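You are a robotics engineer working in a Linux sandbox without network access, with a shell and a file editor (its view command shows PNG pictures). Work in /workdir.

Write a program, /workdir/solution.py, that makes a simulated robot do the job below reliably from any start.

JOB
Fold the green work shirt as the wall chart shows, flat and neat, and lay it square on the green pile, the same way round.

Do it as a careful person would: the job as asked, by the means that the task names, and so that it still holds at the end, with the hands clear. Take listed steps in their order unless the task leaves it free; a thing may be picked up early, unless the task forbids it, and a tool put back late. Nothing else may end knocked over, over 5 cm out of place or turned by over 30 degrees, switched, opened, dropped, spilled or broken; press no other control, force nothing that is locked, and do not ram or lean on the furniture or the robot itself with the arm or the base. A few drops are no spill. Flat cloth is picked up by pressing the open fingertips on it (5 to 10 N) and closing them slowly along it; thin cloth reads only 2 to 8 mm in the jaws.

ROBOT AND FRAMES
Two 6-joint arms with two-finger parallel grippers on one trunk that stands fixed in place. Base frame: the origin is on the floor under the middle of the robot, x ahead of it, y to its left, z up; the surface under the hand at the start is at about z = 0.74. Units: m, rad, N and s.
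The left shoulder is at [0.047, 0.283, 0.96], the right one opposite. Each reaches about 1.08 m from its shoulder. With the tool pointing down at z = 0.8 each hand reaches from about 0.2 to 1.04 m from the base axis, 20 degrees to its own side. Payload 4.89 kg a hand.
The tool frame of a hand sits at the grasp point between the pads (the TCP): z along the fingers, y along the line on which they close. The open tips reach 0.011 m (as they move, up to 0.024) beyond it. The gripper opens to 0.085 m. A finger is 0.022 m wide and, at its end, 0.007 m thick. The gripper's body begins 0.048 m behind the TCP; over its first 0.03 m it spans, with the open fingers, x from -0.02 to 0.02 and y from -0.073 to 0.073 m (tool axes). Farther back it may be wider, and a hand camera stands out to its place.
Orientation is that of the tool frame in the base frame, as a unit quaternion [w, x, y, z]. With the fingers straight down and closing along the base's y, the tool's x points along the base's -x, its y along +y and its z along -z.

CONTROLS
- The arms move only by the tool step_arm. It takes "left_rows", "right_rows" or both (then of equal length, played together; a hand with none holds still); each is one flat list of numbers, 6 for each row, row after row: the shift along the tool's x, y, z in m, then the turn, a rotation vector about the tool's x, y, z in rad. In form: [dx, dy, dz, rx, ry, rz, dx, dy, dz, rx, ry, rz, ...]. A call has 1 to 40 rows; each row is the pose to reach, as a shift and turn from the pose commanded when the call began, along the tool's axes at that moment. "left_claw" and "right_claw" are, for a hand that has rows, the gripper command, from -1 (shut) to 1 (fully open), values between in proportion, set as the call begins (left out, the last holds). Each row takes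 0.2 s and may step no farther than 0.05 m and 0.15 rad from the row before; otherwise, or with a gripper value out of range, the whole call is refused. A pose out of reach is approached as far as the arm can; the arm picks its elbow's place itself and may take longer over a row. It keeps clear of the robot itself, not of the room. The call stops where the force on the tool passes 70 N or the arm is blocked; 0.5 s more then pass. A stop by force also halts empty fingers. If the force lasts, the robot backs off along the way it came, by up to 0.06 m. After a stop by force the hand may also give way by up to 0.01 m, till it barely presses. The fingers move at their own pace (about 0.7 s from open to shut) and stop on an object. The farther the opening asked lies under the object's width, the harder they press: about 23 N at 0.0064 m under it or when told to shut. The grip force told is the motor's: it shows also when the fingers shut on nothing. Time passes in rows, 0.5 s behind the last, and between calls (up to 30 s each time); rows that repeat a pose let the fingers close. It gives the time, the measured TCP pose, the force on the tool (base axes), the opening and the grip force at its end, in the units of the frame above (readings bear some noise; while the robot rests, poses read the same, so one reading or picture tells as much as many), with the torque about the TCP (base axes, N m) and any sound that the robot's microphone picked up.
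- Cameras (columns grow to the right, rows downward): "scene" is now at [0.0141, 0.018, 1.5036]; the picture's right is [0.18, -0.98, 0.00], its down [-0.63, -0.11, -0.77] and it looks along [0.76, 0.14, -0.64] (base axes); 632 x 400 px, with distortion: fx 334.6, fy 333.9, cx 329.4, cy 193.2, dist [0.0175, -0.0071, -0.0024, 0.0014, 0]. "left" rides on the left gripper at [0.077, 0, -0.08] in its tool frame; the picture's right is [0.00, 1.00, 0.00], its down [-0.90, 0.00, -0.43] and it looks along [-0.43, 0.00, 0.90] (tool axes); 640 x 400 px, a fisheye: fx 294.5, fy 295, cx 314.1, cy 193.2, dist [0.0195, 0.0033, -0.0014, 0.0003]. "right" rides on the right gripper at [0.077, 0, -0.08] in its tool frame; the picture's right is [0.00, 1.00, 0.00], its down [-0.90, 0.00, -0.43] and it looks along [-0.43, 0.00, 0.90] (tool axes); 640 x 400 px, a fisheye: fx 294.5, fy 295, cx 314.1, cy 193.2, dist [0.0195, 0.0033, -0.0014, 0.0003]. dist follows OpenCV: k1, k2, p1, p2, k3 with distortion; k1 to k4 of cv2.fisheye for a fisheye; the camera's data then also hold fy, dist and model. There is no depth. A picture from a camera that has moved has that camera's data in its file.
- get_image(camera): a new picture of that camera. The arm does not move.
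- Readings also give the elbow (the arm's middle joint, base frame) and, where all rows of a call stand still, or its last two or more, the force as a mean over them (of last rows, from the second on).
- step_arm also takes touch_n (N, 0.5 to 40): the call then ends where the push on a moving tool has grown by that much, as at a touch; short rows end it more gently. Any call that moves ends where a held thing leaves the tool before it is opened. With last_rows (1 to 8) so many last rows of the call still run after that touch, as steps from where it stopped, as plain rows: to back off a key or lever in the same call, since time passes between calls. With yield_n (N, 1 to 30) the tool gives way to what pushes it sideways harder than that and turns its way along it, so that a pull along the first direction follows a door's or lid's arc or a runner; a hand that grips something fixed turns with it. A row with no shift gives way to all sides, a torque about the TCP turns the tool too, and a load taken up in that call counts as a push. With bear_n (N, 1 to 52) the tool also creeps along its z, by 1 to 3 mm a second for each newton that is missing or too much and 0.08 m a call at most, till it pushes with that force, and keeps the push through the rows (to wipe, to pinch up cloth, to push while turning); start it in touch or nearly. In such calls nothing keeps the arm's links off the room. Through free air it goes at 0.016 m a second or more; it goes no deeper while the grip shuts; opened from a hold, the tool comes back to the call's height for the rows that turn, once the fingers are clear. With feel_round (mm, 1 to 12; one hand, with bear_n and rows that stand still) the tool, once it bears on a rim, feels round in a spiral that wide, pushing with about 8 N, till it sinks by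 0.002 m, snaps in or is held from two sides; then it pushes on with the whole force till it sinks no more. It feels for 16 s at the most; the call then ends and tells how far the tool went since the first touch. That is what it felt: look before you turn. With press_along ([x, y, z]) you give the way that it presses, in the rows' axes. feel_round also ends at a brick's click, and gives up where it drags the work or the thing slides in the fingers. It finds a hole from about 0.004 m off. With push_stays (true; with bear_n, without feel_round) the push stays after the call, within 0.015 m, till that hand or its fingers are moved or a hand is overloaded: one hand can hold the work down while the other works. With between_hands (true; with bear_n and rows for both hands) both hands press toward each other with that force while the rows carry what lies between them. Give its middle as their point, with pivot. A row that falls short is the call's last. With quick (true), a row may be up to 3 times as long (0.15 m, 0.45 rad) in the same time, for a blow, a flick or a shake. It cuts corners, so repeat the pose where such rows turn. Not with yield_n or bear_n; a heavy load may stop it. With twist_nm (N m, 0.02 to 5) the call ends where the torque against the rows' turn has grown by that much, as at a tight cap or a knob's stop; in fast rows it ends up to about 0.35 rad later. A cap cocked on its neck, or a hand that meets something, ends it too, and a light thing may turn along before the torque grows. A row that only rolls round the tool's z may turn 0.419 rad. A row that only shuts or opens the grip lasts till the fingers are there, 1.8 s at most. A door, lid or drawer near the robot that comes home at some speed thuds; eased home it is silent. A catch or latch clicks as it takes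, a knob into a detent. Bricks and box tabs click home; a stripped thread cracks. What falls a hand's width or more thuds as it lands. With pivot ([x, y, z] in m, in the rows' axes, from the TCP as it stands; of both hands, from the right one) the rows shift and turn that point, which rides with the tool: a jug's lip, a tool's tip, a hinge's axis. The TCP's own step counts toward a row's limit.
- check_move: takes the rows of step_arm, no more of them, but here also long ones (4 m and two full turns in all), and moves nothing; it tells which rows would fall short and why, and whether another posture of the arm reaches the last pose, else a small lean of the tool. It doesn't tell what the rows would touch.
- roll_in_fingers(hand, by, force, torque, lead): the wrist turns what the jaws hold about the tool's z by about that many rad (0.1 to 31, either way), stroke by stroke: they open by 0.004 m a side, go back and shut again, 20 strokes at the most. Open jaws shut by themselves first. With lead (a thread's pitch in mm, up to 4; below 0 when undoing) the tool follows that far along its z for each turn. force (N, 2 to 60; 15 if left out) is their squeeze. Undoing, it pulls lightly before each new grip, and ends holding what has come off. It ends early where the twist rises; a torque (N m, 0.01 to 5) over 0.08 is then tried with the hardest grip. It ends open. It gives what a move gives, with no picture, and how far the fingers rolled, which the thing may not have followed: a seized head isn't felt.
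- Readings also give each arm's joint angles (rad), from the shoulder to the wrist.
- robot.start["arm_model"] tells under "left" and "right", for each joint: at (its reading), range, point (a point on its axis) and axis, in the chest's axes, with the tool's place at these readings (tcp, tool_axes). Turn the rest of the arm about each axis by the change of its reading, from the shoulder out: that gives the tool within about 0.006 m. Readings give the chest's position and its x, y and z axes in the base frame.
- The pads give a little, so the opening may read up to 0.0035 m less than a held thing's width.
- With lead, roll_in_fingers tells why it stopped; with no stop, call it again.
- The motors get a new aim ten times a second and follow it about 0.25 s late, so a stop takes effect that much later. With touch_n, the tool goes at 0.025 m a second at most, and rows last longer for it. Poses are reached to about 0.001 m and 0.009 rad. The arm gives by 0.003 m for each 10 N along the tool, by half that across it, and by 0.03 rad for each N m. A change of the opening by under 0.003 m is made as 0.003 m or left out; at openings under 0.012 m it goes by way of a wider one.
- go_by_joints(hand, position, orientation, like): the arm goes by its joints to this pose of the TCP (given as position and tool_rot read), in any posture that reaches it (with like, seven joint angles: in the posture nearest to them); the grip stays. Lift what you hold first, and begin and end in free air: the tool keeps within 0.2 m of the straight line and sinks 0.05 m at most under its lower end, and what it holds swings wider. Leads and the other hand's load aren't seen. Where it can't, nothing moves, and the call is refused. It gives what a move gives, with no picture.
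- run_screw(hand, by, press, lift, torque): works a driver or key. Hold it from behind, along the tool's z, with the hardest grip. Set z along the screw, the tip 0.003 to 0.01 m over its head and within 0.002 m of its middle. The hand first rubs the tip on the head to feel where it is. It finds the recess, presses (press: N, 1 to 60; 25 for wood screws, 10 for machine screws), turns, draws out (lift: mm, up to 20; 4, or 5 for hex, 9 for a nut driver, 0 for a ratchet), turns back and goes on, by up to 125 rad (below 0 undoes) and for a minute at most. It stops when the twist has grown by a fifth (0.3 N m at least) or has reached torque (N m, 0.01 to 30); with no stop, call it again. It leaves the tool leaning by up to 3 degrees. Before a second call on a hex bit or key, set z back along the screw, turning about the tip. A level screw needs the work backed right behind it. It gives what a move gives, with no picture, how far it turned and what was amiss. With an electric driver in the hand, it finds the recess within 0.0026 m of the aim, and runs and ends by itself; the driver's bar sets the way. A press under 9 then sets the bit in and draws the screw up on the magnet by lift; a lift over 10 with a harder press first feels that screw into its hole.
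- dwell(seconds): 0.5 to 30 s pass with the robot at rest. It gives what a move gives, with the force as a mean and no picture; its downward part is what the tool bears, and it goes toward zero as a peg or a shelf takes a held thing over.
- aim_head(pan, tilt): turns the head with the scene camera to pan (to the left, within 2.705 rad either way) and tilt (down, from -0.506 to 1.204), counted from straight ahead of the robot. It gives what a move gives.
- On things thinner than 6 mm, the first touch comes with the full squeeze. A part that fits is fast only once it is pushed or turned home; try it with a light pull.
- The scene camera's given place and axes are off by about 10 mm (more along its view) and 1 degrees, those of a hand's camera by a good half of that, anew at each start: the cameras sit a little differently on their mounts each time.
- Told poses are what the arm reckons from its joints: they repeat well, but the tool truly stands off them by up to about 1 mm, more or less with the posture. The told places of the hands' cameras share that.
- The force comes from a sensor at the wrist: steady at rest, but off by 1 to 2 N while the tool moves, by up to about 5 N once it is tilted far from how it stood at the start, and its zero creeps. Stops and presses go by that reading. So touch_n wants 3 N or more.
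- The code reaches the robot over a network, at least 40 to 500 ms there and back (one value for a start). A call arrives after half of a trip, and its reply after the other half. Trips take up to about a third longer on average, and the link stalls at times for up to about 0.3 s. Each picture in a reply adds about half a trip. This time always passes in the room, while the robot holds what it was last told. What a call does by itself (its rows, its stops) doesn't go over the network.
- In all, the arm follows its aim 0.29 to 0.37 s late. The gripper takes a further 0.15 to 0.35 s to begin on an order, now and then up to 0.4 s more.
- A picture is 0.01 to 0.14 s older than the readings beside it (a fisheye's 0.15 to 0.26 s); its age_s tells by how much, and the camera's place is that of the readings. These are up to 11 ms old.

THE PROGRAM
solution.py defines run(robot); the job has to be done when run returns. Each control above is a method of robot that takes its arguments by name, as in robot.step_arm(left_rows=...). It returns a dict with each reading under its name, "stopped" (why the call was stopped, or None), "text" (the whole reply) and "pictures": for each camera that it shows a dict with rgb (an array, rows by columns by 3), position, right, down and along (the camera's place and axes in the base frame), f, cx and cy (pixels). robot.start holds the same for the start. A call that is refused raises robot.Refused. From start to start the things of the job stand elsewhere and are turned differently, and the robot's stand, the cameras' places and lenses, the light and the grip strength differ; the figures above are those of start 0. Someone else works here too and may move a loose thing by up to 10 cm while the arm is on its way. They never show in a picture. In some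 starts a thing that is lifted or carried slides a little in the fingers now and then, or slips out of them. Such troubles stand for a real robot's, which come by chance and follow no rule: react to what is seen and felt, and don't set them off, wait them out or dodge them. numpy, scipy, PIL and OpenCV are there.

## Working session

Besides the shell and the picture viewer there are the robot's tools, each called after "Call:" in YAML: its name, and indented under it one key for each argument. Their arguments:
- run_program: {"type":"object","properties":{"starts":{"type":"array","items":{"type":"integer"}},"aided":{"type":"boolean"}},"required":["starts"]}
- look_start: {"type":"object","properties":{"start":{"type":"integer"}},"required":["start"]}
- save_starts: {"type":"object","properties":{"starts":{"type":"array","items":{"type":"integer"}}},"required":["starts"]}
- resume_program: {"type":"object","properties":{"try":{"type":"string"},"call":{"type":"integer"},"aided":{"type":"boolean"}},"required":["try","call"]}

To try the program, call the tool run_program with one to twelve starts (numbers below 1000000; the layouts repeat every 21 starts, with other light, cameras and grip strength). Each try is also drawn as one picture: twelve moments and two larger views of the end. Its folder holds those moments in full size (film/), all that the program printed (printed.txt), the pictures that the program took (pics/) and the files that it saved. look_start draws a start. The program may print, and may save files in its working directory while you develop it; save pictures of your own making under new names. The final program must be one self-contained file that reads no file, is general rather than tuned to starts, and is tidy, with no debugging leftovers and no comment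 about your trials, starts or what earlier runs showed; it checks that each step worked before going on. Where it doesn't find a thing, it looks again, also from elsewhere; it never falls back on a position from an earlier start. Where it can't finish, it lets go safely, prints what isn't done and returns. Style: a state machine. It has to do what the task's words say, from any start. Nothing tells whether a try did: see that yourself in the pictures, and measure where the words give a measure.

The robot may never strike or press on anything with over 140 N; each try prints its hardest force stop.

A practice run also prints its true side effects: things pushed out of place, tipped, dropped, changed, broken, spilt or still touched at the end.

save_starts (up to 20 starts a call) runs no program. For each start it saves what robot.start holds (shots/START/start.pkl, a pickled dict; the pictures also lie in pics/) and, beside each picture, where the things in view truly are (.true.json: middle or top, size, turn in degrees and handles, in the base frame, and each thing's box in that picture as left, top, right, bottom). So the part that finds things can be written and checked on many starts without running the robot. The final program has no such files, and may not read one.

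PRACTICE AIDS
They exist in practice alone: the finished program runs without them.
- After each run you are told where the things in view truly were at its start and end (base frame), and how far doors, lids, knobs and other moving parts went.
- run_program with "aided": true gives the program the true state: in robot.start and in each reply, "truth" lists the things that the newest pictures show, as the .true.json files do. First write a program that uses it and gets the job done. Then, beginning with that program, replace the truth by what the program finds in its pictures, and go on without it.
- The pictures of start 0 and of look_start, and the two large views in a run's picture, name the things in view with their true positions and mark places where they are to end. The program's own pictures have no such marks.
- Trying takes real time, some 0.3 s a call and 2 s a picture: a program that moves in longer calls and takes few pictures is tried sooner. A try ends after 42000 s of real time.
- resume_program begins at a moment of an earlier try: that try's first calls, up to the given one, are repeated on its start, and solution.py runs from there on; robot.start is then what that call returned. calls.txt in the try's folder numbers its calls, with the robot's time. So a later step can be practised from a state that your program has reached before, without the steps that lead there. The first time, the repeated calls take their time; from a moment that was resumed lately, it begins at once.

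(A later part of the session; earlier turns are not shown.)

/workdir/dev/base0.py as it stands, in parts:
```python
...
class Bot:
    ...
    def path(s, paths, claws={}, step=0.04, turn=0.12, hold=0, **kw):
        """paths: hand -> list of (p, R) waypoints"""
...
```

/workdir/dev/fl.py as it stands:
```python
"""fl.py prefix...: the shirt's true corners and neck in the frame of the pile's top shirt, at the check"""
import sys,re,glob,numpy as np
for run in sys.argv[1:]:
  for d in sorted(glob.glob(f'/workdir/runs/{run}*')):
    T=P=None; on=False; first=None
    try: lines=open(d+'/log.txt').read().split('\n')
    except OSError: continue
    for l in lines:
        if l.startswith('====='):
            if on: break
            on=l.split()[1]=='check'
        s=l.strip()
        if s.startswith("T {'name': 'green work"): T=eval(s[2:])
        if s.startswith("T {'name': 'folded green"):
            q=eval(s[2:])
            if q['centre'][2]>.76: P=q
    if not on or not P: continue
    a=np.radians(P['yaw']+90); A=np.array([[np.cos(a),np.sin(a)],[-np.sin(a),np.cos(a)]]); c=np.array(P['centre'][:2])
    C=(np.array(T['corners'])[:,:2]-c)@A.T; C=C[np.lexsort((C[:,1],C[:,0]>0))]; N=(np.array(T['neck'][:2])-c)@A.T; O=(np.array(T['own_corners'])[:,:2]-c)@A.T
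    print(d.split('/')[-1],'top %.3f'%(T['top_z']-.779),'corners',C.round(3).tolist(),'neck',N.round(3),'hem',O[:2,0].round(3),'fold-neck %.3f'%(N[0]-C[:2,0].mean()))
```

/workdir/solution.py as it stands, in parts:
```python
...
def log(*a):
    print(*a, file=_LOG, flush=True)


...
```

```bash
cd /workdir/runs; for s in 66 71 72 78 63 64 65 68; do echo "== $s $(grep -c . 019_start$s/log.txt) $(ls -la --time-style=full-iso 019_start$s/log.txt | awk '{print $7}')"; grep '^#' 019_start$s/log.txt | tail -2 | cut -c1-200; done; cd ../dev; python b3.py 019; python fl.py 019; python h3.py 019_start66 019_start78 019_start63; grep -H "UNLIKE\|REFUSED\|Traceback" ../runs/019*/log.txt; cat ../runs/019*/printed.txt
```

```text
== 66 400 01:23:40.241319426
#137 return_pile get_image rows=0 {'camera': 'left'} t=None wall=14341 stopped=None
#138 return_pile get_image rows=0 {'camera': 'right'} t=None wall=14343 stopped=None
== 71 32 21:29:28.053950495
#11 take_heap step_arm rows=7 {'quick': True, 'left_claw': -0.15294117647058836, 'right_claw': -0.15294117647058836} t=12.3 wall=138 stopped=None
#12 take_heap step_arm rows=3 {'bear_n': 6.5} t=13.6 wall=291 stopped=None
== 72 205 23:20:30.313651300
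#67 fold_hem_up step_arm rows=9 {'quick': True, 'left_claw': 0.2941176470588234, 'right_claw': 0.2941176470588234} t=122.4 wall=6765 stopped=None
#68 fold_hem_up step_arm rows=3 {'bear_n': 6.5} t=124.7 wall=6952 stopped=None
== 78 397 01:27:50.505308187
#137 return_pile get_image rows=0 {'camera': 'left'} t=None wall=14590 stopped=None
#138 return_pile get_image rows=0 {'camera': 'right'} t=None wall=14593 stopped=None
== 63 429 01:09:59.933356266
#146 return_pile get_image rows=0 {'camera': 'left'} t=None wall=13438 stopped=None
#147 return_pile get_image rows=0 {'camera': 'right'} t=None wall=13440 stopped=None
== 64 193 23:20:47.245650539
#64 fold_hem_up step_arm rows=9 {'quick': True, 'left_claw': 0.2941176470588234, 'right_claw': 0.2941176470588234} t=119.7 wall=6863 stopped=None
#65 fold_hem_up step_arm rows=3 {'bear_n': 6.5} t=121.0 wall=6970 stopped=None
== 65 237 23:39:01.733601387
#81 measure_packet get_image rows=0 {'camera': 'scene'} t=None wall=7920 stopped=None
#82 turn_over step_arm rows=9 {'quick': True, 'left_claw': 0.8516532419855833, 'right_claw': 0.8516532419855833} t=144.9 wall=7997 stopped=None
== 68 201 23:39:04.922320276
#65 fold_hem_up step_arm rows=9 {'quick': True, 'left_claw': 0.2941176470588234, 'right_claw': 0.2941176470588234} t=130.5 wall=7922 stopped=None
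#66 fold_hem_up step_arm rows=3 {'bear_n': 6.5} t=131.9 wall=8067 stopped=None
019_start63 top 0.033 corners [[-0.181, -0.143], [-0.186, 0.134], [0.141, -0.11], [0.133, 0.147]] neck [0.154 0.017] hem [0.129 0.107] fold-neck 0.337
019_start66 top 0.030 corners [[-0.191, -0.14], [-0.178, 0.142], [0.129, -0.143], [0.142, 0.14]] neck [0.155 0.007] hem [0.127 0.093] fold-neck 0.339
019_start78 top 0.031 corners [[-0.191, -0.129], [-0.195, 0.131], [0.133, -0.121], [0.125, 0.149]] neck [0.154 0.009] hem [0.113 0.092] fold-neck 0.347
019_start66 drag 0.228 neck0 0.641 grip 0.021 w 0.0044 0.0064 | end: hand 0.326 neck 0.404 hem 0.312 fold 0.058 | after: neck 0.412 hem 0.366 fold 0.068 top 0.040 drawn-drag 0.001 short 0.046 {}
019_start78 drag 0.228 neck0 0.642 grip 0.024 w 0.0068 0.0054 | end: hand 0.319 neck 0.409 hem 0.309 fold 0.059 | after: neck 0.421 hem 0.370 fold 0.075 top 0.040 drawn-drag -0.007 short 0.051 {'FOLD_LANDS': -0.197, 'HEM_TRAVEL': 0.507}
019_start63 drag 0.195 neck0 0.646 grip 0.026 w 0.0048 0.0048 | end: hand 0.364 neck 0.441 hem 0.343 fold 0.098 | after: neck 0.441 hem 0.402 fold 0.098 top 0.042 drawn-drag 0.010 short 0.039 {}
The shirt lies folded on the pile.
The shirt lies folded on the pile.
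The shirt lies folded on the pile.Traceback (most recent call last):
  File "/workdir/dev/b3.py", line 22, in <module>
    print(d.split('/')[-1],'P',np.round([(arr(v)-fold)@al for v in j['shoulders'].values()],3),'hem',hem.round(3),'rear',rear.round(3),'overlap',(hem-rear).round(3),'open',R[i-1]['leftw'],'shut',R[i]['leftw'],R[i]['rightw'],'lifted',R[i+1]['leftw'],R[i+1]['rightw'],'hem below neck',(up['neck'][2]-oc).round(3))
                                                                   ~^^^^^^^^^^^^^
KeyError: 'shoulders'
```

```bash
cd /workdir/dev && cat > wl.py <<'E'
"""wl.py prefix: wall time per call"""
import sys,re,glob,os,numpy as np
for pre in sys.argv[1:]:
  for d in sorted(glob.glob(f'/workdir/runs/{pre}*')):
    R=[(int(m[1]),m[2],m[3],int(m[4]),m[5],m[6],int(m[7])) for l in open(d+'/log.txt') for m in [re.match(r'#(\d+) (\S+) (\S+) rows=(\d+) (\{.*\}) t=(\S+) wall=(\d+)',l)] if m]
    dt=np.diff([r[6] for r in R]); o=np.argsort(-dt)[:5]
    kind=lambda r:('shut' if 'claw' in r[4] else 'bear') if 'bear_n' in r[4] else 'touch' if 'touch' in r[4] else 'move%d'%r[3]
    print(d.split('/')[-1],'calls',R[-1][0],'wall',R[-1][6],'|',*[f'{R[i+1][1][:9]}:{kind(R[i+1])}={dt[i]}' for i in o],'| last',R[-1][1],kind(R[-1]), 'film' if os.path.exists(d+'/film.png') else 'BROKE')
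E
python wl.py 017 018 019; nproc; uptime; ls -la --time-style=full-iso ../runs/019_start71 ../runs/019_start72 ../runs/019_start65
```

```text
017_start21 calls 89 wall 5356 | fold_seco:shut=340 smooth_fi:move17=283 lay_half_:move13=251 lay_half_:move18=248 lay_face_:move21=223 | last measure_packet move0 film
017_start22 calls 149 wall 8395 | take_heap:shut=508 lay_face_:move21=261 fold_seco:move12=250 smooth_fi:move11=238 lay_face_:move17=234 | last return_pile move0 film
017_start23 calls 126 wall 6152 | fold_seco:shut=403 turn_over:shut=278 lay_half_:move13=222 lay_half_:move19=216 smooth_fi:move17=214 | last return_pile move0 film
017_start26 calls 68 wall 5199 | smooth_fi:move11=361 lay_face_:move21=323 lay_half_:move13=269 lay_half_:move18=263 take_heap:shut=245 | last hand_over move14 film
017_start28 calls 63 wall 4714 | take_heap:shut=540 lay_face_:move21=285 take_seco:shut=250 lay_half_:move13=225 fold_seco:shut=209 | last fold_hem_up move0 film
017_start30 calls 144 wall 6997 | take_heap:shut=549 fold_seco:shut=353 smooth_fi:move17=285 lay_half_:move21=231 lay_half_:move13=219 | last return_pile move0 film
017_start31 calls 68 wall 4908 | smooth_fi:move11=280 lay_face_:move21=279 smooth_fi:move17=274 lay_half_:move18=246 lay_half_:move13=243 | last hand_over move13 film
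017_start32 calls 129 wall 6841 | take_heap:shut=486 smooth_fi:move11=291 lay_face_:move21=270 smooth_fi:move17=265 take_seco:shut=256 | last return_pile move13 film
017_start34 calls 113 wall 6441 | turn_over:move24=358 fold_seco:shut=341 smooth_fi:move17=274 turn_over:move14=239 lay_face_:move21=228 | last check move0 film
017_start35 calls 116 wall 6628 | take_heap:shut=479 lay_face_:move21=288 smooth_fi:move17=264 fold_seco:shut=247 smooth_fi:move11=227 | last check move0 film
017_start36 calls 30 wall 2131 | take_heap:shut=287 take_seco:shut=245 lay_half_:move18=224 lay_half_:move13=214 take_seco:move13=201 | last take_shoulder move0 film
017_start39 calls 68 wall 5218 | lay_face_:move21=286 smooth_fi:move11=271 smooth_fi:move17=270 take_seco:shut=256 take_heap:shut=247 | last hand_over move22 film
018_start45 calls 12 wall 426 | take_heap:bear=231 take_heap:move7=140 survey:move0=8 take_heap:move0=8 survey:move9=7 | last take_heap bear BROKE
018_start46 calls 113 wall 10595 | fold_hem_:shut=433 hang_by_h:move16=419 fold_seco:shut=403 lay_half_:move18=377 lay_half_:move13=366 | last check move0 film
018_start48 calls 145 wall 11076 | fold_hem_:shut=413 take_seco:move13=401 lay_half_:move18=388 lay_half_:move13=388 fold_seco:shut=380 | last return_pile move0 film
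018_start49 calls 112 wall 11085 | take_seco:shut=539 lay_half_:move13=480 take_seco:move13=477 lay_half_:move18=423 fold_seco:shut=392 | last check move0 film
018_start50 calls 20 wall 2761 | take_seco:move13=424 lay_half_:move18=418 take_heap:shut=371 lay_half_:move10=339 lay_half_:touch=328 | last take_second_corner move7 BROKE
018_start51 calls 21 wall 2630 | lay_half_:move21=461 lay_half_:move13=399 take_seco:move13=389 lay_half_:touch=273 take_seco:move7=249 | last take_second_corner bear BROKE
018_start54 calls 119 wall 11529 | lay_half_:move19=448 lay_half_:move13=447 take_seco:move13=429 turn_over:move14=401 fold_seco:shut=397 | last return_pile move0 film
018_start57 calls 21 wall 2770 | take_heap:shut=473 take_seco:move13=398 lay_half_:move13=374 lay_half_:move18=370 take_seco:move7=279 | last take_second_corner bear BROKE
018_start58 calls 127 wall 11638 | turn_over:move27=538 take_heap:shut=501 hang_by_h:move16=412 lay_half_:move13=398 fold_hem_:shut=392 | last return_pile move0 film
018_start59 calls 103 wall 9695 | turn_over:move27=505 take_heap:shut=409 hang_by_h:move16=385 fold_seco:shut=379 lay_half_:move13=369 | last check move0 film
018_start61 calls 120 wall 10316 | take_heap:shut=514 take_seco:move13=416 lay_half_:move18=407 fold_seco:shut=398 lay_half_:move13=395 | last return_pile move0 film
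018_start62 calls 128 wall 10960 | hang_by_h:move16=418 fold_hem_:shut=413 lay_half_:move18=412 lay_half_:move13=391 fold_seco:shut=384 | last return_pile move0 film
019_start63 calls 147 wall 13440 | fold_hem_:move19=504 lay_face_:move21=463 turn_over:move22=441 smooth_fi:move17=426 fold_hem_:shut=382 | last return_pile move0 film
019_start64 calls 65 wall 6970 | fold_seco:shut=477 take_seco:shut=434 lay_face_:move21=399 take_seco:move13=380 lay_half_:move19=355 | last fold_hem_up bear BROKE
019_start65 calls 82 wall 7997 | fold_hem_:move20=501 fold_hem_:shut=481 fold_seco:shut=460 lay_face_:move21=389 measure_p:move16=389 | last turn_over move9 BROKE
019_start66 calls 138 wall 14343 | fold_hem_:shut=554 turn_over:move22=539 lay_face_:move21=451 take_seco:move13=443 lay_half_:move18=441 | last return_pile move0 film
019_start68 calls 66 wall 8067 | fold_seco:shut=490 lay_half_:move18=427 take_seco:move13=403 lay_face_:move21=387 smooth_fi:move17=364 | last fold_hem_up bear BROKE
019_start71 calls 12 wall 291 | take_heap:bear=153 take_heap:move7=99 survey:move0=8 survey:move9=7 survey:move5=5 | last take_heap bear BROKE
019_start72 calls 68 wall 6952 | lay_half_:move21=514 lay_face_:move21=408 take_seco:move13=377 lay_half_:move13=365 lay_half_:touch=331 | last fold_hem_up bear BROKE
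019_start78 calls 138 wall 14593 | fold_hem_:shut=545 turn_over:move22=507 lay_half_:move18=459 lay_face_:move21=456 take_seco:move13=434 | last return_pile move0 film
2
 01:29:47 up 1 day, 52 min,  0 users,  load average: 0.39, 0.13, 0.04
../runs/019_start65:
total 196
drwxr-xr-x  4 agent agent  4096 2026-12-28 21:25:44.833960519 +0000 .
drwxr-xr-x 88 agent agent  4096 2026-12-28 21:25:59.261959871 +0000 ..
drwxr-xr-x  2 agent agent  4096 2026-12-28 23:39:01.739891797 +0000 .link
-rw-r--r--  1 agent agent 31510 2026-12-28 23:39:01.733601387 +0000 log.txt
drwxr-xr-x  2 agent agent  4096 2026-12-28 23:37:44.752813847 +0000 pics
-rw-r--r--  1 agent agent     0 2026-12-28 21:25:44.172180086 +0000 printed.txt
-rw-r--r--  1 agent agent 86079 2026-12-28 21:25:43.669096459 +0000 solution.py
-rw-r--r--  1 agent agent 50909 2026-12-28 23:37:44.849604840 +0000 states.txt

../runs/019_start71:
total 116
drwxr-xr-x  4 agent agent  4096 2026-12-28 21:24:36.945963568 +0000 .
drwxr-xr-x 88 agent agent  4096 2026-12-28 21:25:59.261959871 +0000 ..
drwxr-xr-x  2 agent agent  4096 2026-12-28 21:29:28.058022007 +0000 .link
-rw-r--r--  1 agent agent  3260 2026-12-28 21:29:28.053950495 +0000 log.txt
drwxr-xr-x  2 agent agent  4096 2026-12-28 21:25:15.686219817 +0000 pics
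-rw-r--r--  1 agent agent     0 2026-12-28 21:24:36.439842840 +0000 printed.txt
-rw-r--r--  1 agent agent 86079 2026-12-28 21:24:35.846392720 +0000 solution.py
-rw-r--r--  1 agent agent  5317 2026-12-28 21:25:06.929962221 +0000 states.txt

../runs/019_start72:
total 180
drwxr-xr-x  4 agent agent  4096 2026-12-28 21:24:38.225963510 +0000 .
drwxr-xr-x 88 agent agent  4096 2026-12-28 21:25:59.261959871 +0000 ..
drwxr-xr-x  2 agent agent  4096 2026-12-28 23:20:30.316730832 +0000 .link
-rw-r--r--  1 agent agent 29342 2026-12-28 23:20:30.313651300 +0000 log.txt
drwxr-xr-x  2 agent agent  4096 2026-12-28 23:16:23.832226616 +0000 pics
-rw-r--r--  1 agent agent     0 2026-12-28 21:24:37.317963551 +0000 printed.txt
-rw-r--r--  1 agent agent 86079 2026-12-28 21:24:36.788366211 +0000 solution.py
-rw-r--r--  1 agent agent 36507 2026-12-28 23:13:05.277671286 +0000 states.txt
```

```bash
cd /workdir/dev && cat > wl2.py <<'E'
import sys,re,glob,os,numpy as np
def calls(d):
    R=[];t=0;w=0
    for l in open(d+'/log.txt'):
        m=re.match(r'#(\d+) (\S+) (\S+) rows=(\d+) (\{.*\}) t=(\S+) wall=(\d+)',l)
        if not m: continue
        a=m[5]; kind='img' if m[3]=='get_image' else ('shut' if 'claw' in a else 'bear') if 'bear_n' in a else 'touch' if 'touch' in a else 'move'
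        tt=None if m[6]=='None' else float(m[6]); R.append((int(m[1]),m[2],kind,int(m[4]),None if tt is None else tt-t,int(m[7])-w)); w=int(m[7]); t=t if tt is None else tt
    return R
if __name__=='__main__':
    R=calls('/workdir/runs/'+sys.argv[1]); st=None
    for k,s,kind,rows,dt,w in R:
        if s!=st: print(); print(s,sum(r[5] for r in R if r[1]==s),end=': '); st=s
        print(f'{kind}{rows or ""}' +(f'[{dt:.1f}s]' if dt else '')+f'={w}',end=' ')
    print(); print({k:sum(r[5] for r in R if r[2]==k) for k in('img','move','shut','bear','touch')})
E
python wl2.py 019_start66; python wl2.py 019_start63; python wl2.py 017_start23
```

```text
start 0: move=0 
survey 37: move5[1.9s]=4 img=4 img=3 move9[4.4s]=8 img=4 img=5 move[4.4s]=9 
take_heap 592: move4[1.9s]=4 img=5 img=5 move7[4.1s]=93 bear3[1.7s]=196 shut1[2.2s]=289 
lay_half_folded 1267: move13[3.8s]=390 touch5[3.8s]=317 touch5[1.8s]=119 move18[4.7s]=441 
take_second_corner 908: move13[4.4s]=443 img=43 move7[3.3s]=207 bear3[1.6s]=73 shut1[3.5s]=142 
hang_by_hem 648: move16[4.4s]=186 img=20 touch5[2.9s]=85 img=18 move6[3.2s]=102 img=17 move19[5.7s]=200 img=20 
take_shoulder 597: move13[4.8s]=154 img=17 move7[3.3s]=100 bear3[1.7s]=62 shut1[3.5s]=264 
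lay_face_down 1372: move15[4.1s]=343 img=35 touch5[5.0s]=283 move4[2.8s]=191 img=29 move21[7.0s]=451 img=40 
smooth_first_side 1334: move11[4.6s]=307 img=34 img=53 img=52 move7[4.7s]=210 img=38 shut1[3.4s]=240 move17[4.6s]=358 img=42 
fold_second_side 1149: move19[6.2s]=211 img=2 img=4 img=2 move7[4.8s]=43 bear3[1.7s]=134 shut1[3.3s]=305 move11[3.5s]=396 img=52 
fold_hem_up 1627: move11[5.1s]=337 img=4 img=3 img=3 move9[6.8s]=74 bear3[1.6s]=181 shut1[6.1s]=554 move19[5.0s]=424 img=47 
measure_packet 488: move16[5.4s]=290 img=3 img=4 img=3 
make_room 528: move11[5.6s]=69 bear3[1.7s]=134 shut1[1.9s]=150 move3[1.7s]=141 img=34 
measure_packet 488: move16[5.6s]=158 img=3 img=3 img=2 
fetch_pile 35: move2[3.7s]=5 move15[4.3s]=13 move7[2.4s]=12 move5[2.1s]=5 
measure_packet 488: move14[4.0s]=11 img=4 img=4 img=3 
turn_over 1616: move9[5.2s]=63 bear3[1.7s]=153 shut1[4.2s]=396 move22[6.4s]=539 img=39 move14[4.6s]=370 img=56 
draw_collar 650: move14[5.4s]=268 img=3 img=3 img=3 move7[5.6s]=116 bear3[1.7s]=120 bear6[2.3s]=137 
smooth_chest 1281: img=32 move6[3.0s]=136 bear1[1.3s]=86 move4[2.0s]=52 bear1[1.3s]=63 move3[1.7s]=86 bear1[1.3s]=97 img=37 move11[4.0s]=132 bear1[1.3s]=86 move4[2.0s]=106 bear1[1.3s]=83 move3[1.7s]=81 bear1[1.3s]=73 move3[1.7s]=75 bear1[1.3s]=56 
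check 126: move13[3.7s]=96 img=2 img=3 img=3 move8[4.9s]=6 img=3 move3[2.3s]=4 img=3 move3[2.5s]=4 img=2 
return_pile 88: move6[3.1s]=5 move7[3.4s]=7 move7[2.5s]=53 move5[1.5s]=10 move2[2.4s]=3 move8[2.7s]=5 img=3 img=2 
{'img': 858, 'move': 8607, 'shut': 2340, 'bear': 1734, 'touch': 804}

start 0: move=0 
survey 30: move7[2.2s]=5 img=3 img=3 move9[3.1s]=5 img=3 img=3 move[3.3s]=8 
take_heap 554: move4[1.6s]=4 img=2 img=3 move9[3.2s]=83 bear3[1.4s]=145 shut1[2.8s]=317 
lay_half_folded 963: move13[3.4s]=335 touch5[3.7s]=290 move18[4.4s]=338 
take_second_corner 1059: move13[4.0s]=356 img=19 move7[2.5s]=204 bear3[1.5s]=111 shut1[5.8s]=369 
hang_by_hem 541: move16[4.0s]=148 img=8 touch5[2.0s]=62 touch5[1.5s]=46 img=6 move4[1.9s]=67 img=8 move19[4.9s]=189 img=7 
take_shoulder 523: move13[4.3s]=152 img=7 move7[2.5s]=79 bear3[1.4s]=48 shut1[5.8s]=237 
lay_face_down 1290: move16[4.0s]=243 img=10 touch5[4.1s]=291 touch5[1.4s]=87 move4[2.5s]=168 img=12 move21[6.2s]=463 img=16 
smooth_first_side 1078: move11[3.8s]=263 img=12 img=17 img=16 move7[3.0s]=164 img=11 shut1[2.0s]=154 move17[5.3s]=426 img=15 
fold_second_side 938: move19[5.5s]=212 img=2 img=3 img=2 move7[3.1s]=42 bear3[1.4s]=99 shut1[3.6s]=300 move12[3.2s]=262 img=16 
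fold_hem_up 1308: move11[4.1s]=199 img=3 img=2 img=2 move9[5.4s]=65 bear3[1.4s]=129 shut1[3.8s]=382 move19[4.6s]=504 img=22 
measure_packet 723: move16[4.9s]=299 img=3 img=3 img=2 
make_room 1083: move11[3.9s]=68 bear3[1.4s]=128 shut1[2.4s]=242 move4[1.7s]=176 img=16 
measure_packet 723: move16[4.9s]=196 img=3 img=2 img=2 
make_room 1083: move11[3.9s]=61 shut1[2.6s]=221 move3[1.4s]=152 img=19 
measure_packet 723: move16[4.9s]=195 img=3 img=2 img=2 
fetch_pile 37: move1[1.7s]=3 move12[3.3s]=9 move13[3.4s]=20 move5[1.8s]=5 
measure_packet 723: move6[2.0s]=5 img=3 img=2 img=1 
turn_over 1186: move9[3.5s]=47 bear3[1.4s]=95 shut1[3.1s]=234 move22[5.3s]=441 img=13 move14[3.8s]=346 img=10 
draw_collar 437: move14[4.5s]=183 img=3 img=2 img=3 move7[2.9s]=30 bear3[1.4s]=77 bear6[2.0s]=139 
smooth_chest 1309: img=13 move6[2.2s]=129 bear1[1.1s]=93 move4[1.6s]=131 bear1[0.9s]=68 move3[1.4s]=100 bear1[1.0s]=68 img=11 move11[3.2s]=145 bear1[1.0s]=87 move4[1.6s]=98 bear1[1.0s]=70 move3[1.7s]=114 bear1[1.0s]=72 move3[1.4s]=79 bear1[1.0s]=31 
check 125: move13[3.4s]=102 img=3 img=1 img=2 move8[3.1s]=6 img=2 move3[1.6s]=2 img=2 move3[1.6s]=3 img=2 
return_pile 256: move6[2.4s]=5 move7[2.2s]=4 move13[3.4s]=206 move5[1.3s]=29 move2[1.2s]=2 move8[2.4s]=5 img=3 img=2 
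{'img': 368, 'move': 8380, 'shut': 2456, 'bear': 1460, 'touch': 776}

start 0: move=0 
survey 21: move7[2.2s]=4 img=2 img=2 move9[2.8s]=4 img=2 img=2 move[2.5s]=5 
take_heap 281: move6[2.0s]=4 img=2 img=1 move7[2.4s]=42 bear1[0.9s]=64 shut1[2.0s]=168 
lay_half_folded 581: move13[3.4s]=222 touch5[3.2s]=143 move19[4.5s]=216 
take_second_corner 419: move13[4.0s]=185 img=4 move7[2.3s]=95 bear1[0.9s]=38 shut1[2.5s]=97 
hang_by_hem 412: move14[3.6s]=126 img=3 img=4 move6[3.1s]=80 img=3 move19[5.7s]=192 img=4 
take_shoulder 314: move13[3.9s]=113 img=3 move7[2.3s]=77 bear1[0.9s]=31 shut1[2.6s]=90 
lay_face_down 458: move16[4.0s]=135 img=3 touch5[3.8s]=102 move4[1.9s]=50 img=3 move21[5.1s]=161 img=4 
smooth_first_side 536: move11[3.7s]=147 img=3 img=4 img=6 move7[2.5s]=82 img=3 shut1[1.8s]=73 move17[4.2s]=214 img=4 
fold_second_side 768: move19[5.2s]=120 img=2 img=2 img=1 move7[2.6s]=27 bear1[0.9s]=49 shut1[5.8s]=403 move12[3.2s]=159 img=5 
fold_hem_up 528: move11[4.1s]=182 img=2 img=2 img=3 move9[3.0s]=38 shut1[1.8s]=92 move18[4.5s]=205 img=4 
measure_packet 232: move16[4.7s]=117 img=2 img=1 img=1 
make_room 306: move9[2.9s]=30 bear1[0.9s]=41 shut1[1.7s]=84 move7[3.2s]=147 img=4 
measure_packet 232: move16[4.8s]=95 img=2 img=2 img=1 
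fetch_pile 25: move4[1.9s]=3 move12[3.2s]=5 move13[3.3s]=12 move5[1.7s]=5 
measure_packet 232: move11[4.0s]=7 img=1 img=2 img=1 
turn_over 617: move9[3.0s]=33 shut1[5.7s]=278 img=5 img=5 move26[6.2s]=169 img=3 img=3 img=3 move14[4.1s]=106 img=3 img=4 img=5 
smooth_chest 354: move6[3.2s]=54 img=1 move8[2.4s]=18 bear1[0.9s]=31 move4[1.7s]=51 bear1[0.9s]=32 move3[1.4s]=42 bear1[0.9s]=35 move5[1.7s]=56 bear1[1.0s]=34 
check 87: move14[3.6s]=71 img=2 img=1 img=1 move8[2.6s]=3 img=2 move3[1.4s]=2 img=1 move3[1.4s]=3 img=1 
return_pile 213: move6[2.1s]=3 move7[2.1s]=13 move13[3.4s]=116 move5[1.7s]=70 move10[2.8s]=6 img=3 img=2 
{'img': 145, 'move': 4122, 'shut': 1285, 'bear': 355, 'touch': 245}
```

```bash
cd /workdir/dev && cat > sh3.py <<'E'
import sys,re,glob,numpy as np
rows=[]
for pre in sys.argv[1:]:
  for d in sorted(glob.glob(f'/workdir/runs/{pre}*')):
    rec=[]
    for l in open(d+'/log.txt'):
        m=re.match(r'#(\d+) (\S+) (\S+) rows=(\d+) (\{.*\}) t=(\S+) wall=(\d+)',l)
        if m and m[3]=='step_arm': rec.append(dict(k=int(m[1]),st=m[2],arg=m[5],t=float(m[6]),wall=int(m[7]),H={}))
        m=re.match(r'\s+(left|right) (\[.*?\]) F (\[.*?\]) w (\S+)',l)
        if m: rec[-1]['H'][m[1]]=(eval(m[2]),eval(m[3]),float(m[4]))
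    for a,b in zip(rec,rec[1:]):
        if 'bear_n' in b['arg'] and 'claw' in b['arg']:
            rows.append((b['st'],round(b['t']-a['t'],1),b['wall']-a['wall'],d[-7:],' '.join(f"{h[0]}: F {a['H'][h][1][2]:4.1f}->{v[1][2]:4.1f} z {a['H'][h][0][2]-.74:.4f} dz {v[0][2]-a['H'][h][0][2]:+.4f} w {a['H'][h][2]:.3f}->{v[2]:.4f} |" for h,v in b['H'].items())))
for r in sorted(rows): print(*r)
E
python sh3.py 018 019 | cut -c1-190
```

```text
fold_hem_up 3.2 202 start49 l: F  5.6-> 6.5 z 0.0243 dz +0.0048 w 0.055->0.0081 | r: F  5.2-> 6.0 z 0.0241 dz +0.0045 w 0.056->0.0063 |
fold_hem_up 3.4 217 start61 l: F  5.3-> 7.2 z 0.0240 dz +0.0043 w 0.056->0.0040 | r: F  5.7-> 6.5 z 0.0237 dz +0.0043 w 0.056->0.0044 |
fold_hem_up 3.4 243 start59 l: F  5.5-> 5.6 z 0.0245 dz +0.0046 w 0.055->0.0052 | r: F  6.0-> 6.9 z 0.0236 dz +0.0044 w 0.055->0.0049 |
fold_hem_up 3.8 382 start63 l: F  5.3-> 6.0 z 0.0244 dz +0.0040 w 0.055->0.0048 | r: F  5.6-> 7.3 z 0.0239 dz +0.0044 w 0.056->0.0048 |
fold_hem_up 5.7 392 start58 l: F  5.1-> 6.0 z 0.0234 dz +0.0045 w 0.056->0.0044 | r: F  5.8-> 6.6 z 0.0234 dz +0.0046 w 0.056->0.0073 |
fold_hem_up 5.7 413 start48 l: F  4.7-> 6.3 z 0.0237 dz +0.0044 w 0.056->0.0049 | r: F  5.6-> 6.5 z 0.0245 dz +0.0047 w 0.056->0.0061 |
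fold_hem_up 5.7 413 start62 l: F  5.0-> 6.7 z 0.0249 dz +0.0040 w 0.055->0.0048 | r: F  7.9-> 6.6 z 0.0261 dz +0.0043 w 0.056->0.0065 |
fold_hem_up 5.7 433 start46 l: F  5.9-> 6.5 z 0.0237 dz +0.0049 w 0.056->0.0060 | r: F  5.9-> 8.0 z 0.0232 dz +0.0044 w 0.056->0.0064 |
fold_hem_up 5.8 481 start65 l: F  4.6-> 7.7 z 0.0242 dz +0.0043 w 0.056->0.0060 | r: F  6.2-> 6.9 z 0.0245 dz +0.0040 w 0.056->0.0056 |
fold_hem_up 5.9 349 start54 l: F  5.2-> 5.5 z 0.0235 dz +0.0042 w 0.056->0.0059 | r: F  6.5-> 6.6 z 0.0249 dz +0.0045 w 0.056->0.0053 |
fold_hem_up 6.1 545 start78 l: F  5.3-> 6.4 z 0.0238 dz +0.0046 w 0.055->0.0068 | r: F  5.8-> 6.4 z 0.0235 dz +0.0043 w 0.055->0.0054 |
fold_hem_up 6.1 554 start66 l: F  5.1-> 6.2 z 0.0236 dz +0.0046 w 0.055->0.0044 | r: F  5.6-> 6.4 z 0.0233 dz +0.0047 w 0.056->0.0064 |
fold_second_side 3.1 307 start78 l: F  7.1-> 5.7 z 0.0243 dz +0.0025 w 0.045->0.0041 | r: F  5.6-> 5.9 z 0.0237 dz +0.0023 w 0.045->0.0027 |
fold_second_side 3.3 305 start66 l: F  6.4-> 6.7 z 0.0239 dz +0.0028 w 0.045->0.0040 | r: F  6.4-> 6.4 z 0.0238 dz +0.0023 w 0.046->0.0032 |
fold_second_side 3.6 300 start63 l: F  6.1-> 6.6 z 0.0238 dz +0.0026 w 0.045->0.0037 | r: F  5.0-> 7.4 z 0.0240 dz +0.0024 w 0.045->0.0031 |
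fold_second_side 3.7 306 start72 l: F  8.3-> 8.1 z 0.0261 dz +0.0019 w 0.045->0.0031 | r: F  5.9-> 5.9 z 0.0250 dz +0.0032 w 0.046->0.0040 |
fold_second_side 5.6 379 start59 l: F  6.8-> 6.8 z 0.0240 dz +0.0026 w 0.045->0.0036 | r: F  5.4-> 5.4 z 0.0238 dz +0.0023 w 0.045->0.0040 |
fold_second_side 5.7 340 start58 l: F  5.5-> 6.5 z 0.0233 dz +0.0026 w 0.046->0.0039 | r: F  5.8-> 6.2 z 0.0241 dz +0.0021 w 0.045->0.0039 |
fold_second_side 5.7 384 start62 l: F  5.3-> 6.0 z 0.0248 dz +0.0022 w 0.046->0.0041 | r: F  5.9-> 6.6 z 0.0243 dz +0.0025 w 0.046->0.0041 |
fold_second_side 5.7 403 start46 l: F  7.3-> 5.0 z 0.0237 dz +0.0028 w 0.046->0.0064 | r: F  5.7-> 7.9 z 0.0236 dz +0.0025 w 0.046->0.0032 |
fold_second_side 5.7 460 start65 l: F  5.5-> 6.0 z 0.0238 dz +0.0026 w 0.045->0.0064 | r: F  6.4-> 7.1 z 0.0239 dz +0.0025 w 0.046->0.0041 |
fold_second_side 5.7 477 start64 l: F  6.5-> 6.1 z 0.0239 dz +0.0025 w 0.046->0.0050 | r: F  6.7-> 7.1 z 0.0239 dz +0.0025 w 0.046->0.0043 |
fold_second_side 5.8 380 start48 l: F  6.3-> 6.0 z 0.0237 dz +0.0028 w 0.046->0.0046 | r: F  6.0-> 6.1 z 0.0243 dz +0.0025 w 0.045->0.0042 |
fold_second_side 5.8 392 start49 l: F  6.6-> 6.1 z 0.0241 dz +0.0027 w 0.045->0.0045 | r: F  5.9-> 6.1 z 0.0246 dz +0.0024 w 0.045->0.0039 |
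fold_second_side 5.8 398 start61 l: F  6.2-> 7.8 z 0.0234 dz +0.0026 w 0.046->0.0059 | r: F  5.6-> 6.4 z 0.0250 dz +0.0025 w 0.045->0.0059 |
fold_second_side 5.8 490 start68 l: F  7.1-> 6.2 z 0.0232 dz +0.0026 w 0.046->0.0053 | r: F  7.1-> 6.5 z 0.0238 dz +0.0023 w 0.045->0.0032 |
fold_second_side 5.9 397 start54 l: F  6.6-> 7.1 z 0.0236 dz +0.0025 w 0.045->0.0053 | r: F  6.1-> 6.4 z 0.0239 dz +0.0023 w 0.045->0.0033 |
make_room 1.6 110 start48 l: F  4.7-> 7.4 z 0.0297 dz +0.0017 w 0.045->0.0053 | r: F  5.7-> 8.8 z 0.0305 dz +0.0039 w 0.045->0.0076 |
make_room 1.7 95 start49 l: F  4.9-> 7.6 z 0.0306 dz +0.0017 w 0.045->0.0057 | r: F  5.9-> 8.6 z 0.0315 dz +0.0030 w 0.046->0.0060 |
make_room 1.7 130 start46 l: F  5.0-> 7.3 z 0.0302 dz +0.0013 w 0.046->0.0056 | r: F  6.1-> 6.5 z 0.0298 dz +0.0033 w 0.045->0.0020 |
make_room 1.9 150 start66 l: F  5.0-> 9.2 z 0.0303 dz +0.0030 w 0.046->0.0060 | r: F  4.9-> 7.3 z 0.0298 dz +0.0027 w 0.046->0.0056 |
make_room 2.1 172 start62 l: F  5.5->10.6 z 0.0307 dz +0.0044 w 0.045->0.0054 | r: F  5.1-> 7.6 z 0.0304 dz +0.0023 w 0.046->0.0054 |
make_room 2.2 150 start78 l: F  5.3-> 8.6 z 0.0303 dz +0.0036 w 0.046->0.0048 | r: F  4.6-> 6.7 z 0.0307 dz +0.0019 w 0.046->0.0041 |
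make_room 2.4 242 start63 l: F  4.7-> 5.8 z 0.0301 dz +0.0025 w 0.045->0.0065 | r: F  5.4-> 7.4 z 0.0306 dz +0.0031 w 0.045->0.0031 |
make_room 2.5 130 start58 l: F  4.4-> 5.7 z 0.0298 dz +0.0020 w 0.045->0.0031 | r: F  4.8-> 6.3 z 0.0314 dz +0.0019 w 0.045->0.0075 |
make_room 2.6 221 start63 l: F  4.4-> 6.1 z 0.0306 dz +0.0022 w 0.045->0.0061 | r: F  4.0-> 6.5 z 0.0312 dz +0.0006 w 0.046->0.0031 |
smooth_first_side 1.5 138 start65 l: F  7.8-> 8.0 z 0.0261 dz +0.0024 w 0.046->0.0041 |
smooth_first_side 1.6 76 start59 l: F  7.9-> 8.1 z 0.0266 dz +0.0020 w 0.045->0.0036 |
smooth_first_side 1.8 87 start62 l: F  9.4-> 7.3 z 0.0266 dz +0.0029 w 0.046->0.0041 |
smooth_first_side 1.8 95 start61 l: F 10.7-> 7.7 z 0.0274 dz +0.0034 w 0.046->0.0044 |
smooth_first_side 1.8 149 start64 l: F  8.6-> 8.4 z 0.0268 dz +0.0025 w 0.045->0.0040 |
smooth_first_side 1.9 93 start48 l: F  7.5-> 9.6 z 0.0263 dz +0.0025 w 0.045->0.0042 |
smooth_first_side 2.0 165 start63 l: F  7.0-> 7.7 z 0.0264 dz +0.0022 w 0.045->0.0041 |
smooth_first_side 2.1 100 start46 l: F  7.6-> 6.2 z 0.0262 dz +0.0022 w 0.046->0.0044 |
smooth_first_side 2.1 162 start72 l: F  7.6-> 5.1 z 0.0266 dz +0.0020 w 0.046->0.0043 |
smooth_first_side 2.3 142 start54 l: F  8.8-> 6.7 z 0.0268 dz +0.0017 w 0.045->0.0035 |
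smooth_first_side 2.5 205 start68 l: F  8.4-> 5.9 z 0.0261 dz +0.0017 w 0.045->0.0040 |
smooth_first_side 2.8 176 start49 l: F  8.3-> 9.0 z 0.0264 dz +0.0025 w 0.046->0.0048 |
smooth_first_side 3.2 271 start78 l: F 10.2-> 5.6 z 0.0272 dz +0.0029 w 0.046->0.0037 |
smooth_first_side 3.4 278 start66 l: F  9.3-> 5.9 z 0.0262 dz +0.0027 w 0.046->0.0036 |
smooth_first_side 5.9 292 start58 l: F  9.9-> 6.3 z 0.0264 dz +0.0025 w 0.046->0.0073 |
take_heap 1.5 179 start65 l: F  7.9-> 6.5 z 0.0246 dz +0.0016 w 0.037->0.0043 | r: F  4.5-> 7.0 z 0.0333 dz +0.0011 w 0.036->0.0060 |
take_heap 1.5 220 start51 l: F  6.6-> 7.7 z 0.0252 dz +0.0009 w 0.036->0.0036 | r: F  4.8-> 7.7 z 0.0333 dz +0.0012 w 0.036->0.0077 |
take_heap 1.8 275 start54 l: F  7.3-> 7.6 z 0.0240 dz +0.0013 w 0.036->0.0035 | r: F  5.9-> 7.0 z 0.0339 dz +0.0015 w 0.036->0.0055 |
take_heap 1.9 296 start46 l: F  6.7-> 4.9 z 0.0247 dz +0.0014 w 0.036->0.0036 | r: F  4.9-> 7.3 z 0.0336 dz +0.0000 w 0.036->0.0056 |
take_heap 1.9 300 start62 l: F  5.0-> 8.1 z 0.0256 dz +0.0013 w 0.036->0.0041 | r: F  5.9-> 6.9 z 0.0338 dz +0.0016 w 0.036->0.0071 |
take_heap 2.1 245 start64 l: F  7.7-> 7.0 z 0.0244 dz +0.0012 w 0.037->0.0036 | r: F  4.8-> 6.3 z 0.0339 dz -0.0002 w 0.036->0.0050 |
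take_heap 2.2 289 start66 l: F  7.1-> 6.3 z 0.0245 dz +0.0012 w 0.036->0.0036 | r: F  4.8-> 6.5 z 0.0342 dz -0.0001 w 0.036->0.0056 |
take_heap 2.2 324 start48 l: F  5.5-> 5.0 z 0.0251 dz +0.0010 w 0.036->0.0034 | r: F  5.3-> 6.6 z 0.0351 dz +0.0019 w 0.036->0.0072 |
take_heap 2.6 302 start72 l: F  8.5-> 8.5 z 0.0257 dz +0.0011 w 0.037->0.0031 | r: F  4.5-> 8.0 z 0.0333 dz +0.0009 w 0.036->0.0087 |
take_heap 2.6 371 start50 l: F  6.0-> 7.1 z 0.0245 dz +0.0011 w 0.036->0.0036 | r: F  6.3-> 6.7 z 0.0331 dz +0.0016 w 0.036->0.0052 |
take_heap 2.7 351 start68 l: F  6.7-> 4.7 z 0.0240 dz +0.0016 w 0.036->0.0036 | r: F  4.4-> 8.3 z 0.0335 dz +0.0012 w 0.036->0.0084 |
take_heap 2.8 317 start63 l: F  6.0-> 6.7 z 0.0249 dz +0.0013 w 0.036->0.0041 | r: F  4.1-> 5.7 z 0.0324 dz +0.0003 w 0.036->0.0051 |
take_heap 2.8 375 start49 l: F  8.0-> 7.0 z 0.0241 dz +0.0018 w 0.036->0.0039 | r: F  4.8-> 6.4 z 0.0347 dz +0.0008 w 0.036->0.0072 |
take_heap 2.9 409 start59 l: F  6.1-> 7.1 z 0.0250 dz +0.0012 w 0.036->0.0036 | r: F  4.4-> 5.9 z 0.0320 dz -0.0003 w 0.036->0.0059 |
take_heap 3.2 399 start78 l: F  8.6-> 6.4 z 0.0245 dz +0.0015 w 0.037->0.0037 | r: F  4.0-> 6.9 z 0.0343 dz +0.0009 w 0.036->0.0071 |
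take_heap 3.2 473 start57 l: F  5.4-> 5.8 z 0.0251 dz +0.0015 w 0.036->0.0041 | r: F  5.7-> 6.5 z 0.0338 dz +0.0001 w 0.036->0.0071 |
take_heap 3.2 514 start61 l: F  8.1-> 5.3 z 0.0241 dz +0.0016 w 0.037->0.0035 | r: F  4.3-> 6.9 z 0.0342 dz +0.0009 w 0.036->0.0077 |
take_heap 3.3 501 start58 l: F  8.1-> 6.7 z 0.0238 dz +0.0016 w 0.037->0.0036 | r: F  4.0-> 6.0 z 0.0340 dz +0.0017 w 0.036->0.0083 |
take_second_corner 2.3 306 start62 r: F  4.9-> 5.4 z 0.0245 dz +0.0023 w 0.045->0.0024 |
take_second_corner 2.4 286 start48 r: F  5.4-> 6.7 z 0.0239 dz +0.0024 w 0.046->0.0027 |
take_second_corner 2.5 302 start61 r: F  6.6-> 6.9 z 0.0239 dz +0.0026 w 0.045->0.0029 |
take_second_corner 2.5 309 start46 r: F  7.1-> 7.7 z 0.0236 dz +0.0023 w 0.046->0.0024 |
take_second_corner 2.5 325 start58 r: F  4.4-> 6.4 z 0.0249 dz +0.0024 w 0.045->0.0044 |
take_second_corner 2.6 218 start65 r: F  5.6-> 7.7 z 0.0235 dz +0.0024 w 0.046->0.0028 |
take_second_corner 2.7 319 start54 r: F  5.4-> 7.5 z 0.0241 dz +0.0021 w 0.045->0.0029 |
take_second_corner 2.9 344 start59 r: F  6.9-> 6.7 z 0.0237 dz +0.0026 w 0.045->0.0023 |
take_second_corner 3.5 142 start66 r: F  7.1-> 7.5 z 0.0236 dz +0.0027 w 0.046->0.0024 |
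take_second_corner 5.7 302 start72 r: F  4.5-> 6.9 z 0.0242 dz +0.0019 w 0.045->0.0040 |
take_second_corner 5.7 434 start64 r: F  4.2-> 6.9 z 0.0243 dz +0.0022 w 0.045->0.0047 |
take_second_corner 5.8 260 start68 r: F  5.4-> 5.8 z 0.0239 dz +0.0025 w 0.045->0.0048 |
take_second_corner 5.8 369 start63 r: F  6.7-> 6.5 z 0.0238 dz +0.0028 w 0.045->0.0027 |
take_second_corner 5.9 539 start49 r: F  4.6-> 7.5 z 0.0244 dz +0.0023 w 0.046->0.0036 |
take_second_corner 6.2 293 start78 r: F  7.4-> 7.1 z 0.0236 dz +0.0025 w 0.046->0.0031 |
take_shoulder 2.2 103 start59 r: F  7.0-> 7.0 z 0.0247 dz +0.0025 w 0.045->0.0036 |
take_shoulder 2.5 174 start62 r: F  5.5-> 6.0 z 0.0250 dz +0.0023 w 0.045->0.0044 |
take_shoulder 2.6 107 start48 r: F  5.7-> 6.7 z 0.0246 dz +0.0025 w 0.045->0.0042 |
take_shoulder 2.7 116 start65 r: F  5.9-> 6.1 z 0.0236 dz +0.0025 w 0.046->0.0043 |
take_shoulder 2.7 231 start61 r: F  7.1-> 6.8 z 0.0240 dz +0.0026 w 0.046->0.0048 |
take_shoulder 2.8 180 start49 r: F  6.3-> 5.9 z 0.0262 dz +0.0023 w 0.045->0.0045 |
take_shoulder 2.9 139 start58 r: F  5.7-> 6.6 z 0.0244 dz +0.0026 w 0.045->0.0039 |
take_shoulder 2.9 147 start46 r: F  6.2-> 6.2 z 0.0245 dz +0.0024 w 0.045->0.0036 |
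take_shoulder 3.2 241 start54 r: F  6.0-> 6.5 z 0.0238 dz +0.0026 w 0.045->0.0040 |
take_shoulder 3.3 274 start78 r: F  6.2-> 6.1 z 0.0248 dz +0.0024 w 0.046->0.0037 |
take_shoulder 3.5 264 start66 r: F  6.0-> 6.4 z 0.0244 dz +0.0025 w 0.045->0.0036 |
take_shoulder 5.7 188 start72 r: F  6.4-> 6.4 z 0.0237 dz +0.0028 w 0.045->0.0043 |
take_shoulder 5.7 245 start64 r: F  5.8-> 6.0 z 0.0239 dz +0.0025 w 0.045->0.0058 |
take_shoulder 5.8 237 start63 r: F  6.3-> 6.9 z 0.0246 dz +0.0025 w 0.046->0.0061 |
take_shoulder 5.8 306 start68 r: F  4.1-> 6.5 z 0.0254 dz +0.0023 w 0.044->0.0043 |
turn_over 2.7 253 start59 l: F  4.7-> 8.8 z 0.0234 dz +0.0108 w 0.062->0.0095 | r: F  4.8-> 9.0 z 0.0239 dz +0.0091 w 0.063->0.0079 |
turn_over 3.1 234 start63 l: F  5.4-> 9.1 z 0.0166 dz +0.0138 w 0.086->0.0082 | r: F  6.5-> 9.2 z 0.0159 dz +0.0160 w 0.085->0.0085 |
turn_over 3.2 269 start61 l: F  5.6->10.1 z 0.0228 dz +0.0107 w 0.063->0.0092 | r: F  6.7-> 7.4 z 0.0229 dz +0.0075 w 0.062->0.0079 |
turn_over 3.3 178 start46 l: F  5.5-> 8.4 z 0.0230 dz +0.0070 w 0.062->0.0072 | r: F  5.8-> 7.6 z 0.0225 dz +0.0086 w 0.062->0.0080 |
turn_over 3.6 203 start48 l: F  5.1-> 7.6 z 0.0232 dz +0.0077 w 0.062->0.0065 | r: F  7.6-> 6.6 z 0.0227 dz +0.0077 w 0.063->0.0084 |
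turn_over 3.6 214 start49 l: F  4.3-> 6.8 z 0.0227 dz +0.0080 w 0.066->0.0075 | r: F  5.4-> 7.7 z 0.0224 dz +0.0096 w 0.066->0.0087 |
turn_over 3.7 215 start54 l: F  5.3-> 6.9 z 0.0241 dz +0.0069 w 0.062->0.0059 | r: F  4.2-> 9.4 z 0.0231 dz +0.0087 w 0.062->0.0084 |
turn_over 4.2 271 start62 l: F  7.5-> 6.7 z 0.0227 dz +0.0102 w 0.063->0.0082 | r: F  7.9-> 7.1 z 0.0224 dz +0.0079 w 0.063->0.0085 |
turn_over 4.2 299 start58 l: F  6.4-> 6.8 z 0.0226 dz +0.0099 w 0.063->0.0073 | r: F  6.4-> 9.4 z 0.0233 dz +0.0094 w 0.063->0.0099 |
turn_over 4.2 375 start78 l: F  5.7-> 6.3 z 0.0169 dz +0.0151 w 0.086->0.0085 | r: F  6.5-> 9.4 z 0.0161 dz +0.0151 w 0.086->0.0085 |
turn_over 4.2 396 start66 l: F  6.6->10.4 z 0.0167 dz +0.0172 w 0.086->0.0116 | r: F  6.7->10.1 z 0.0158 dz +0.0161 w 0.086->0.0120 |
```

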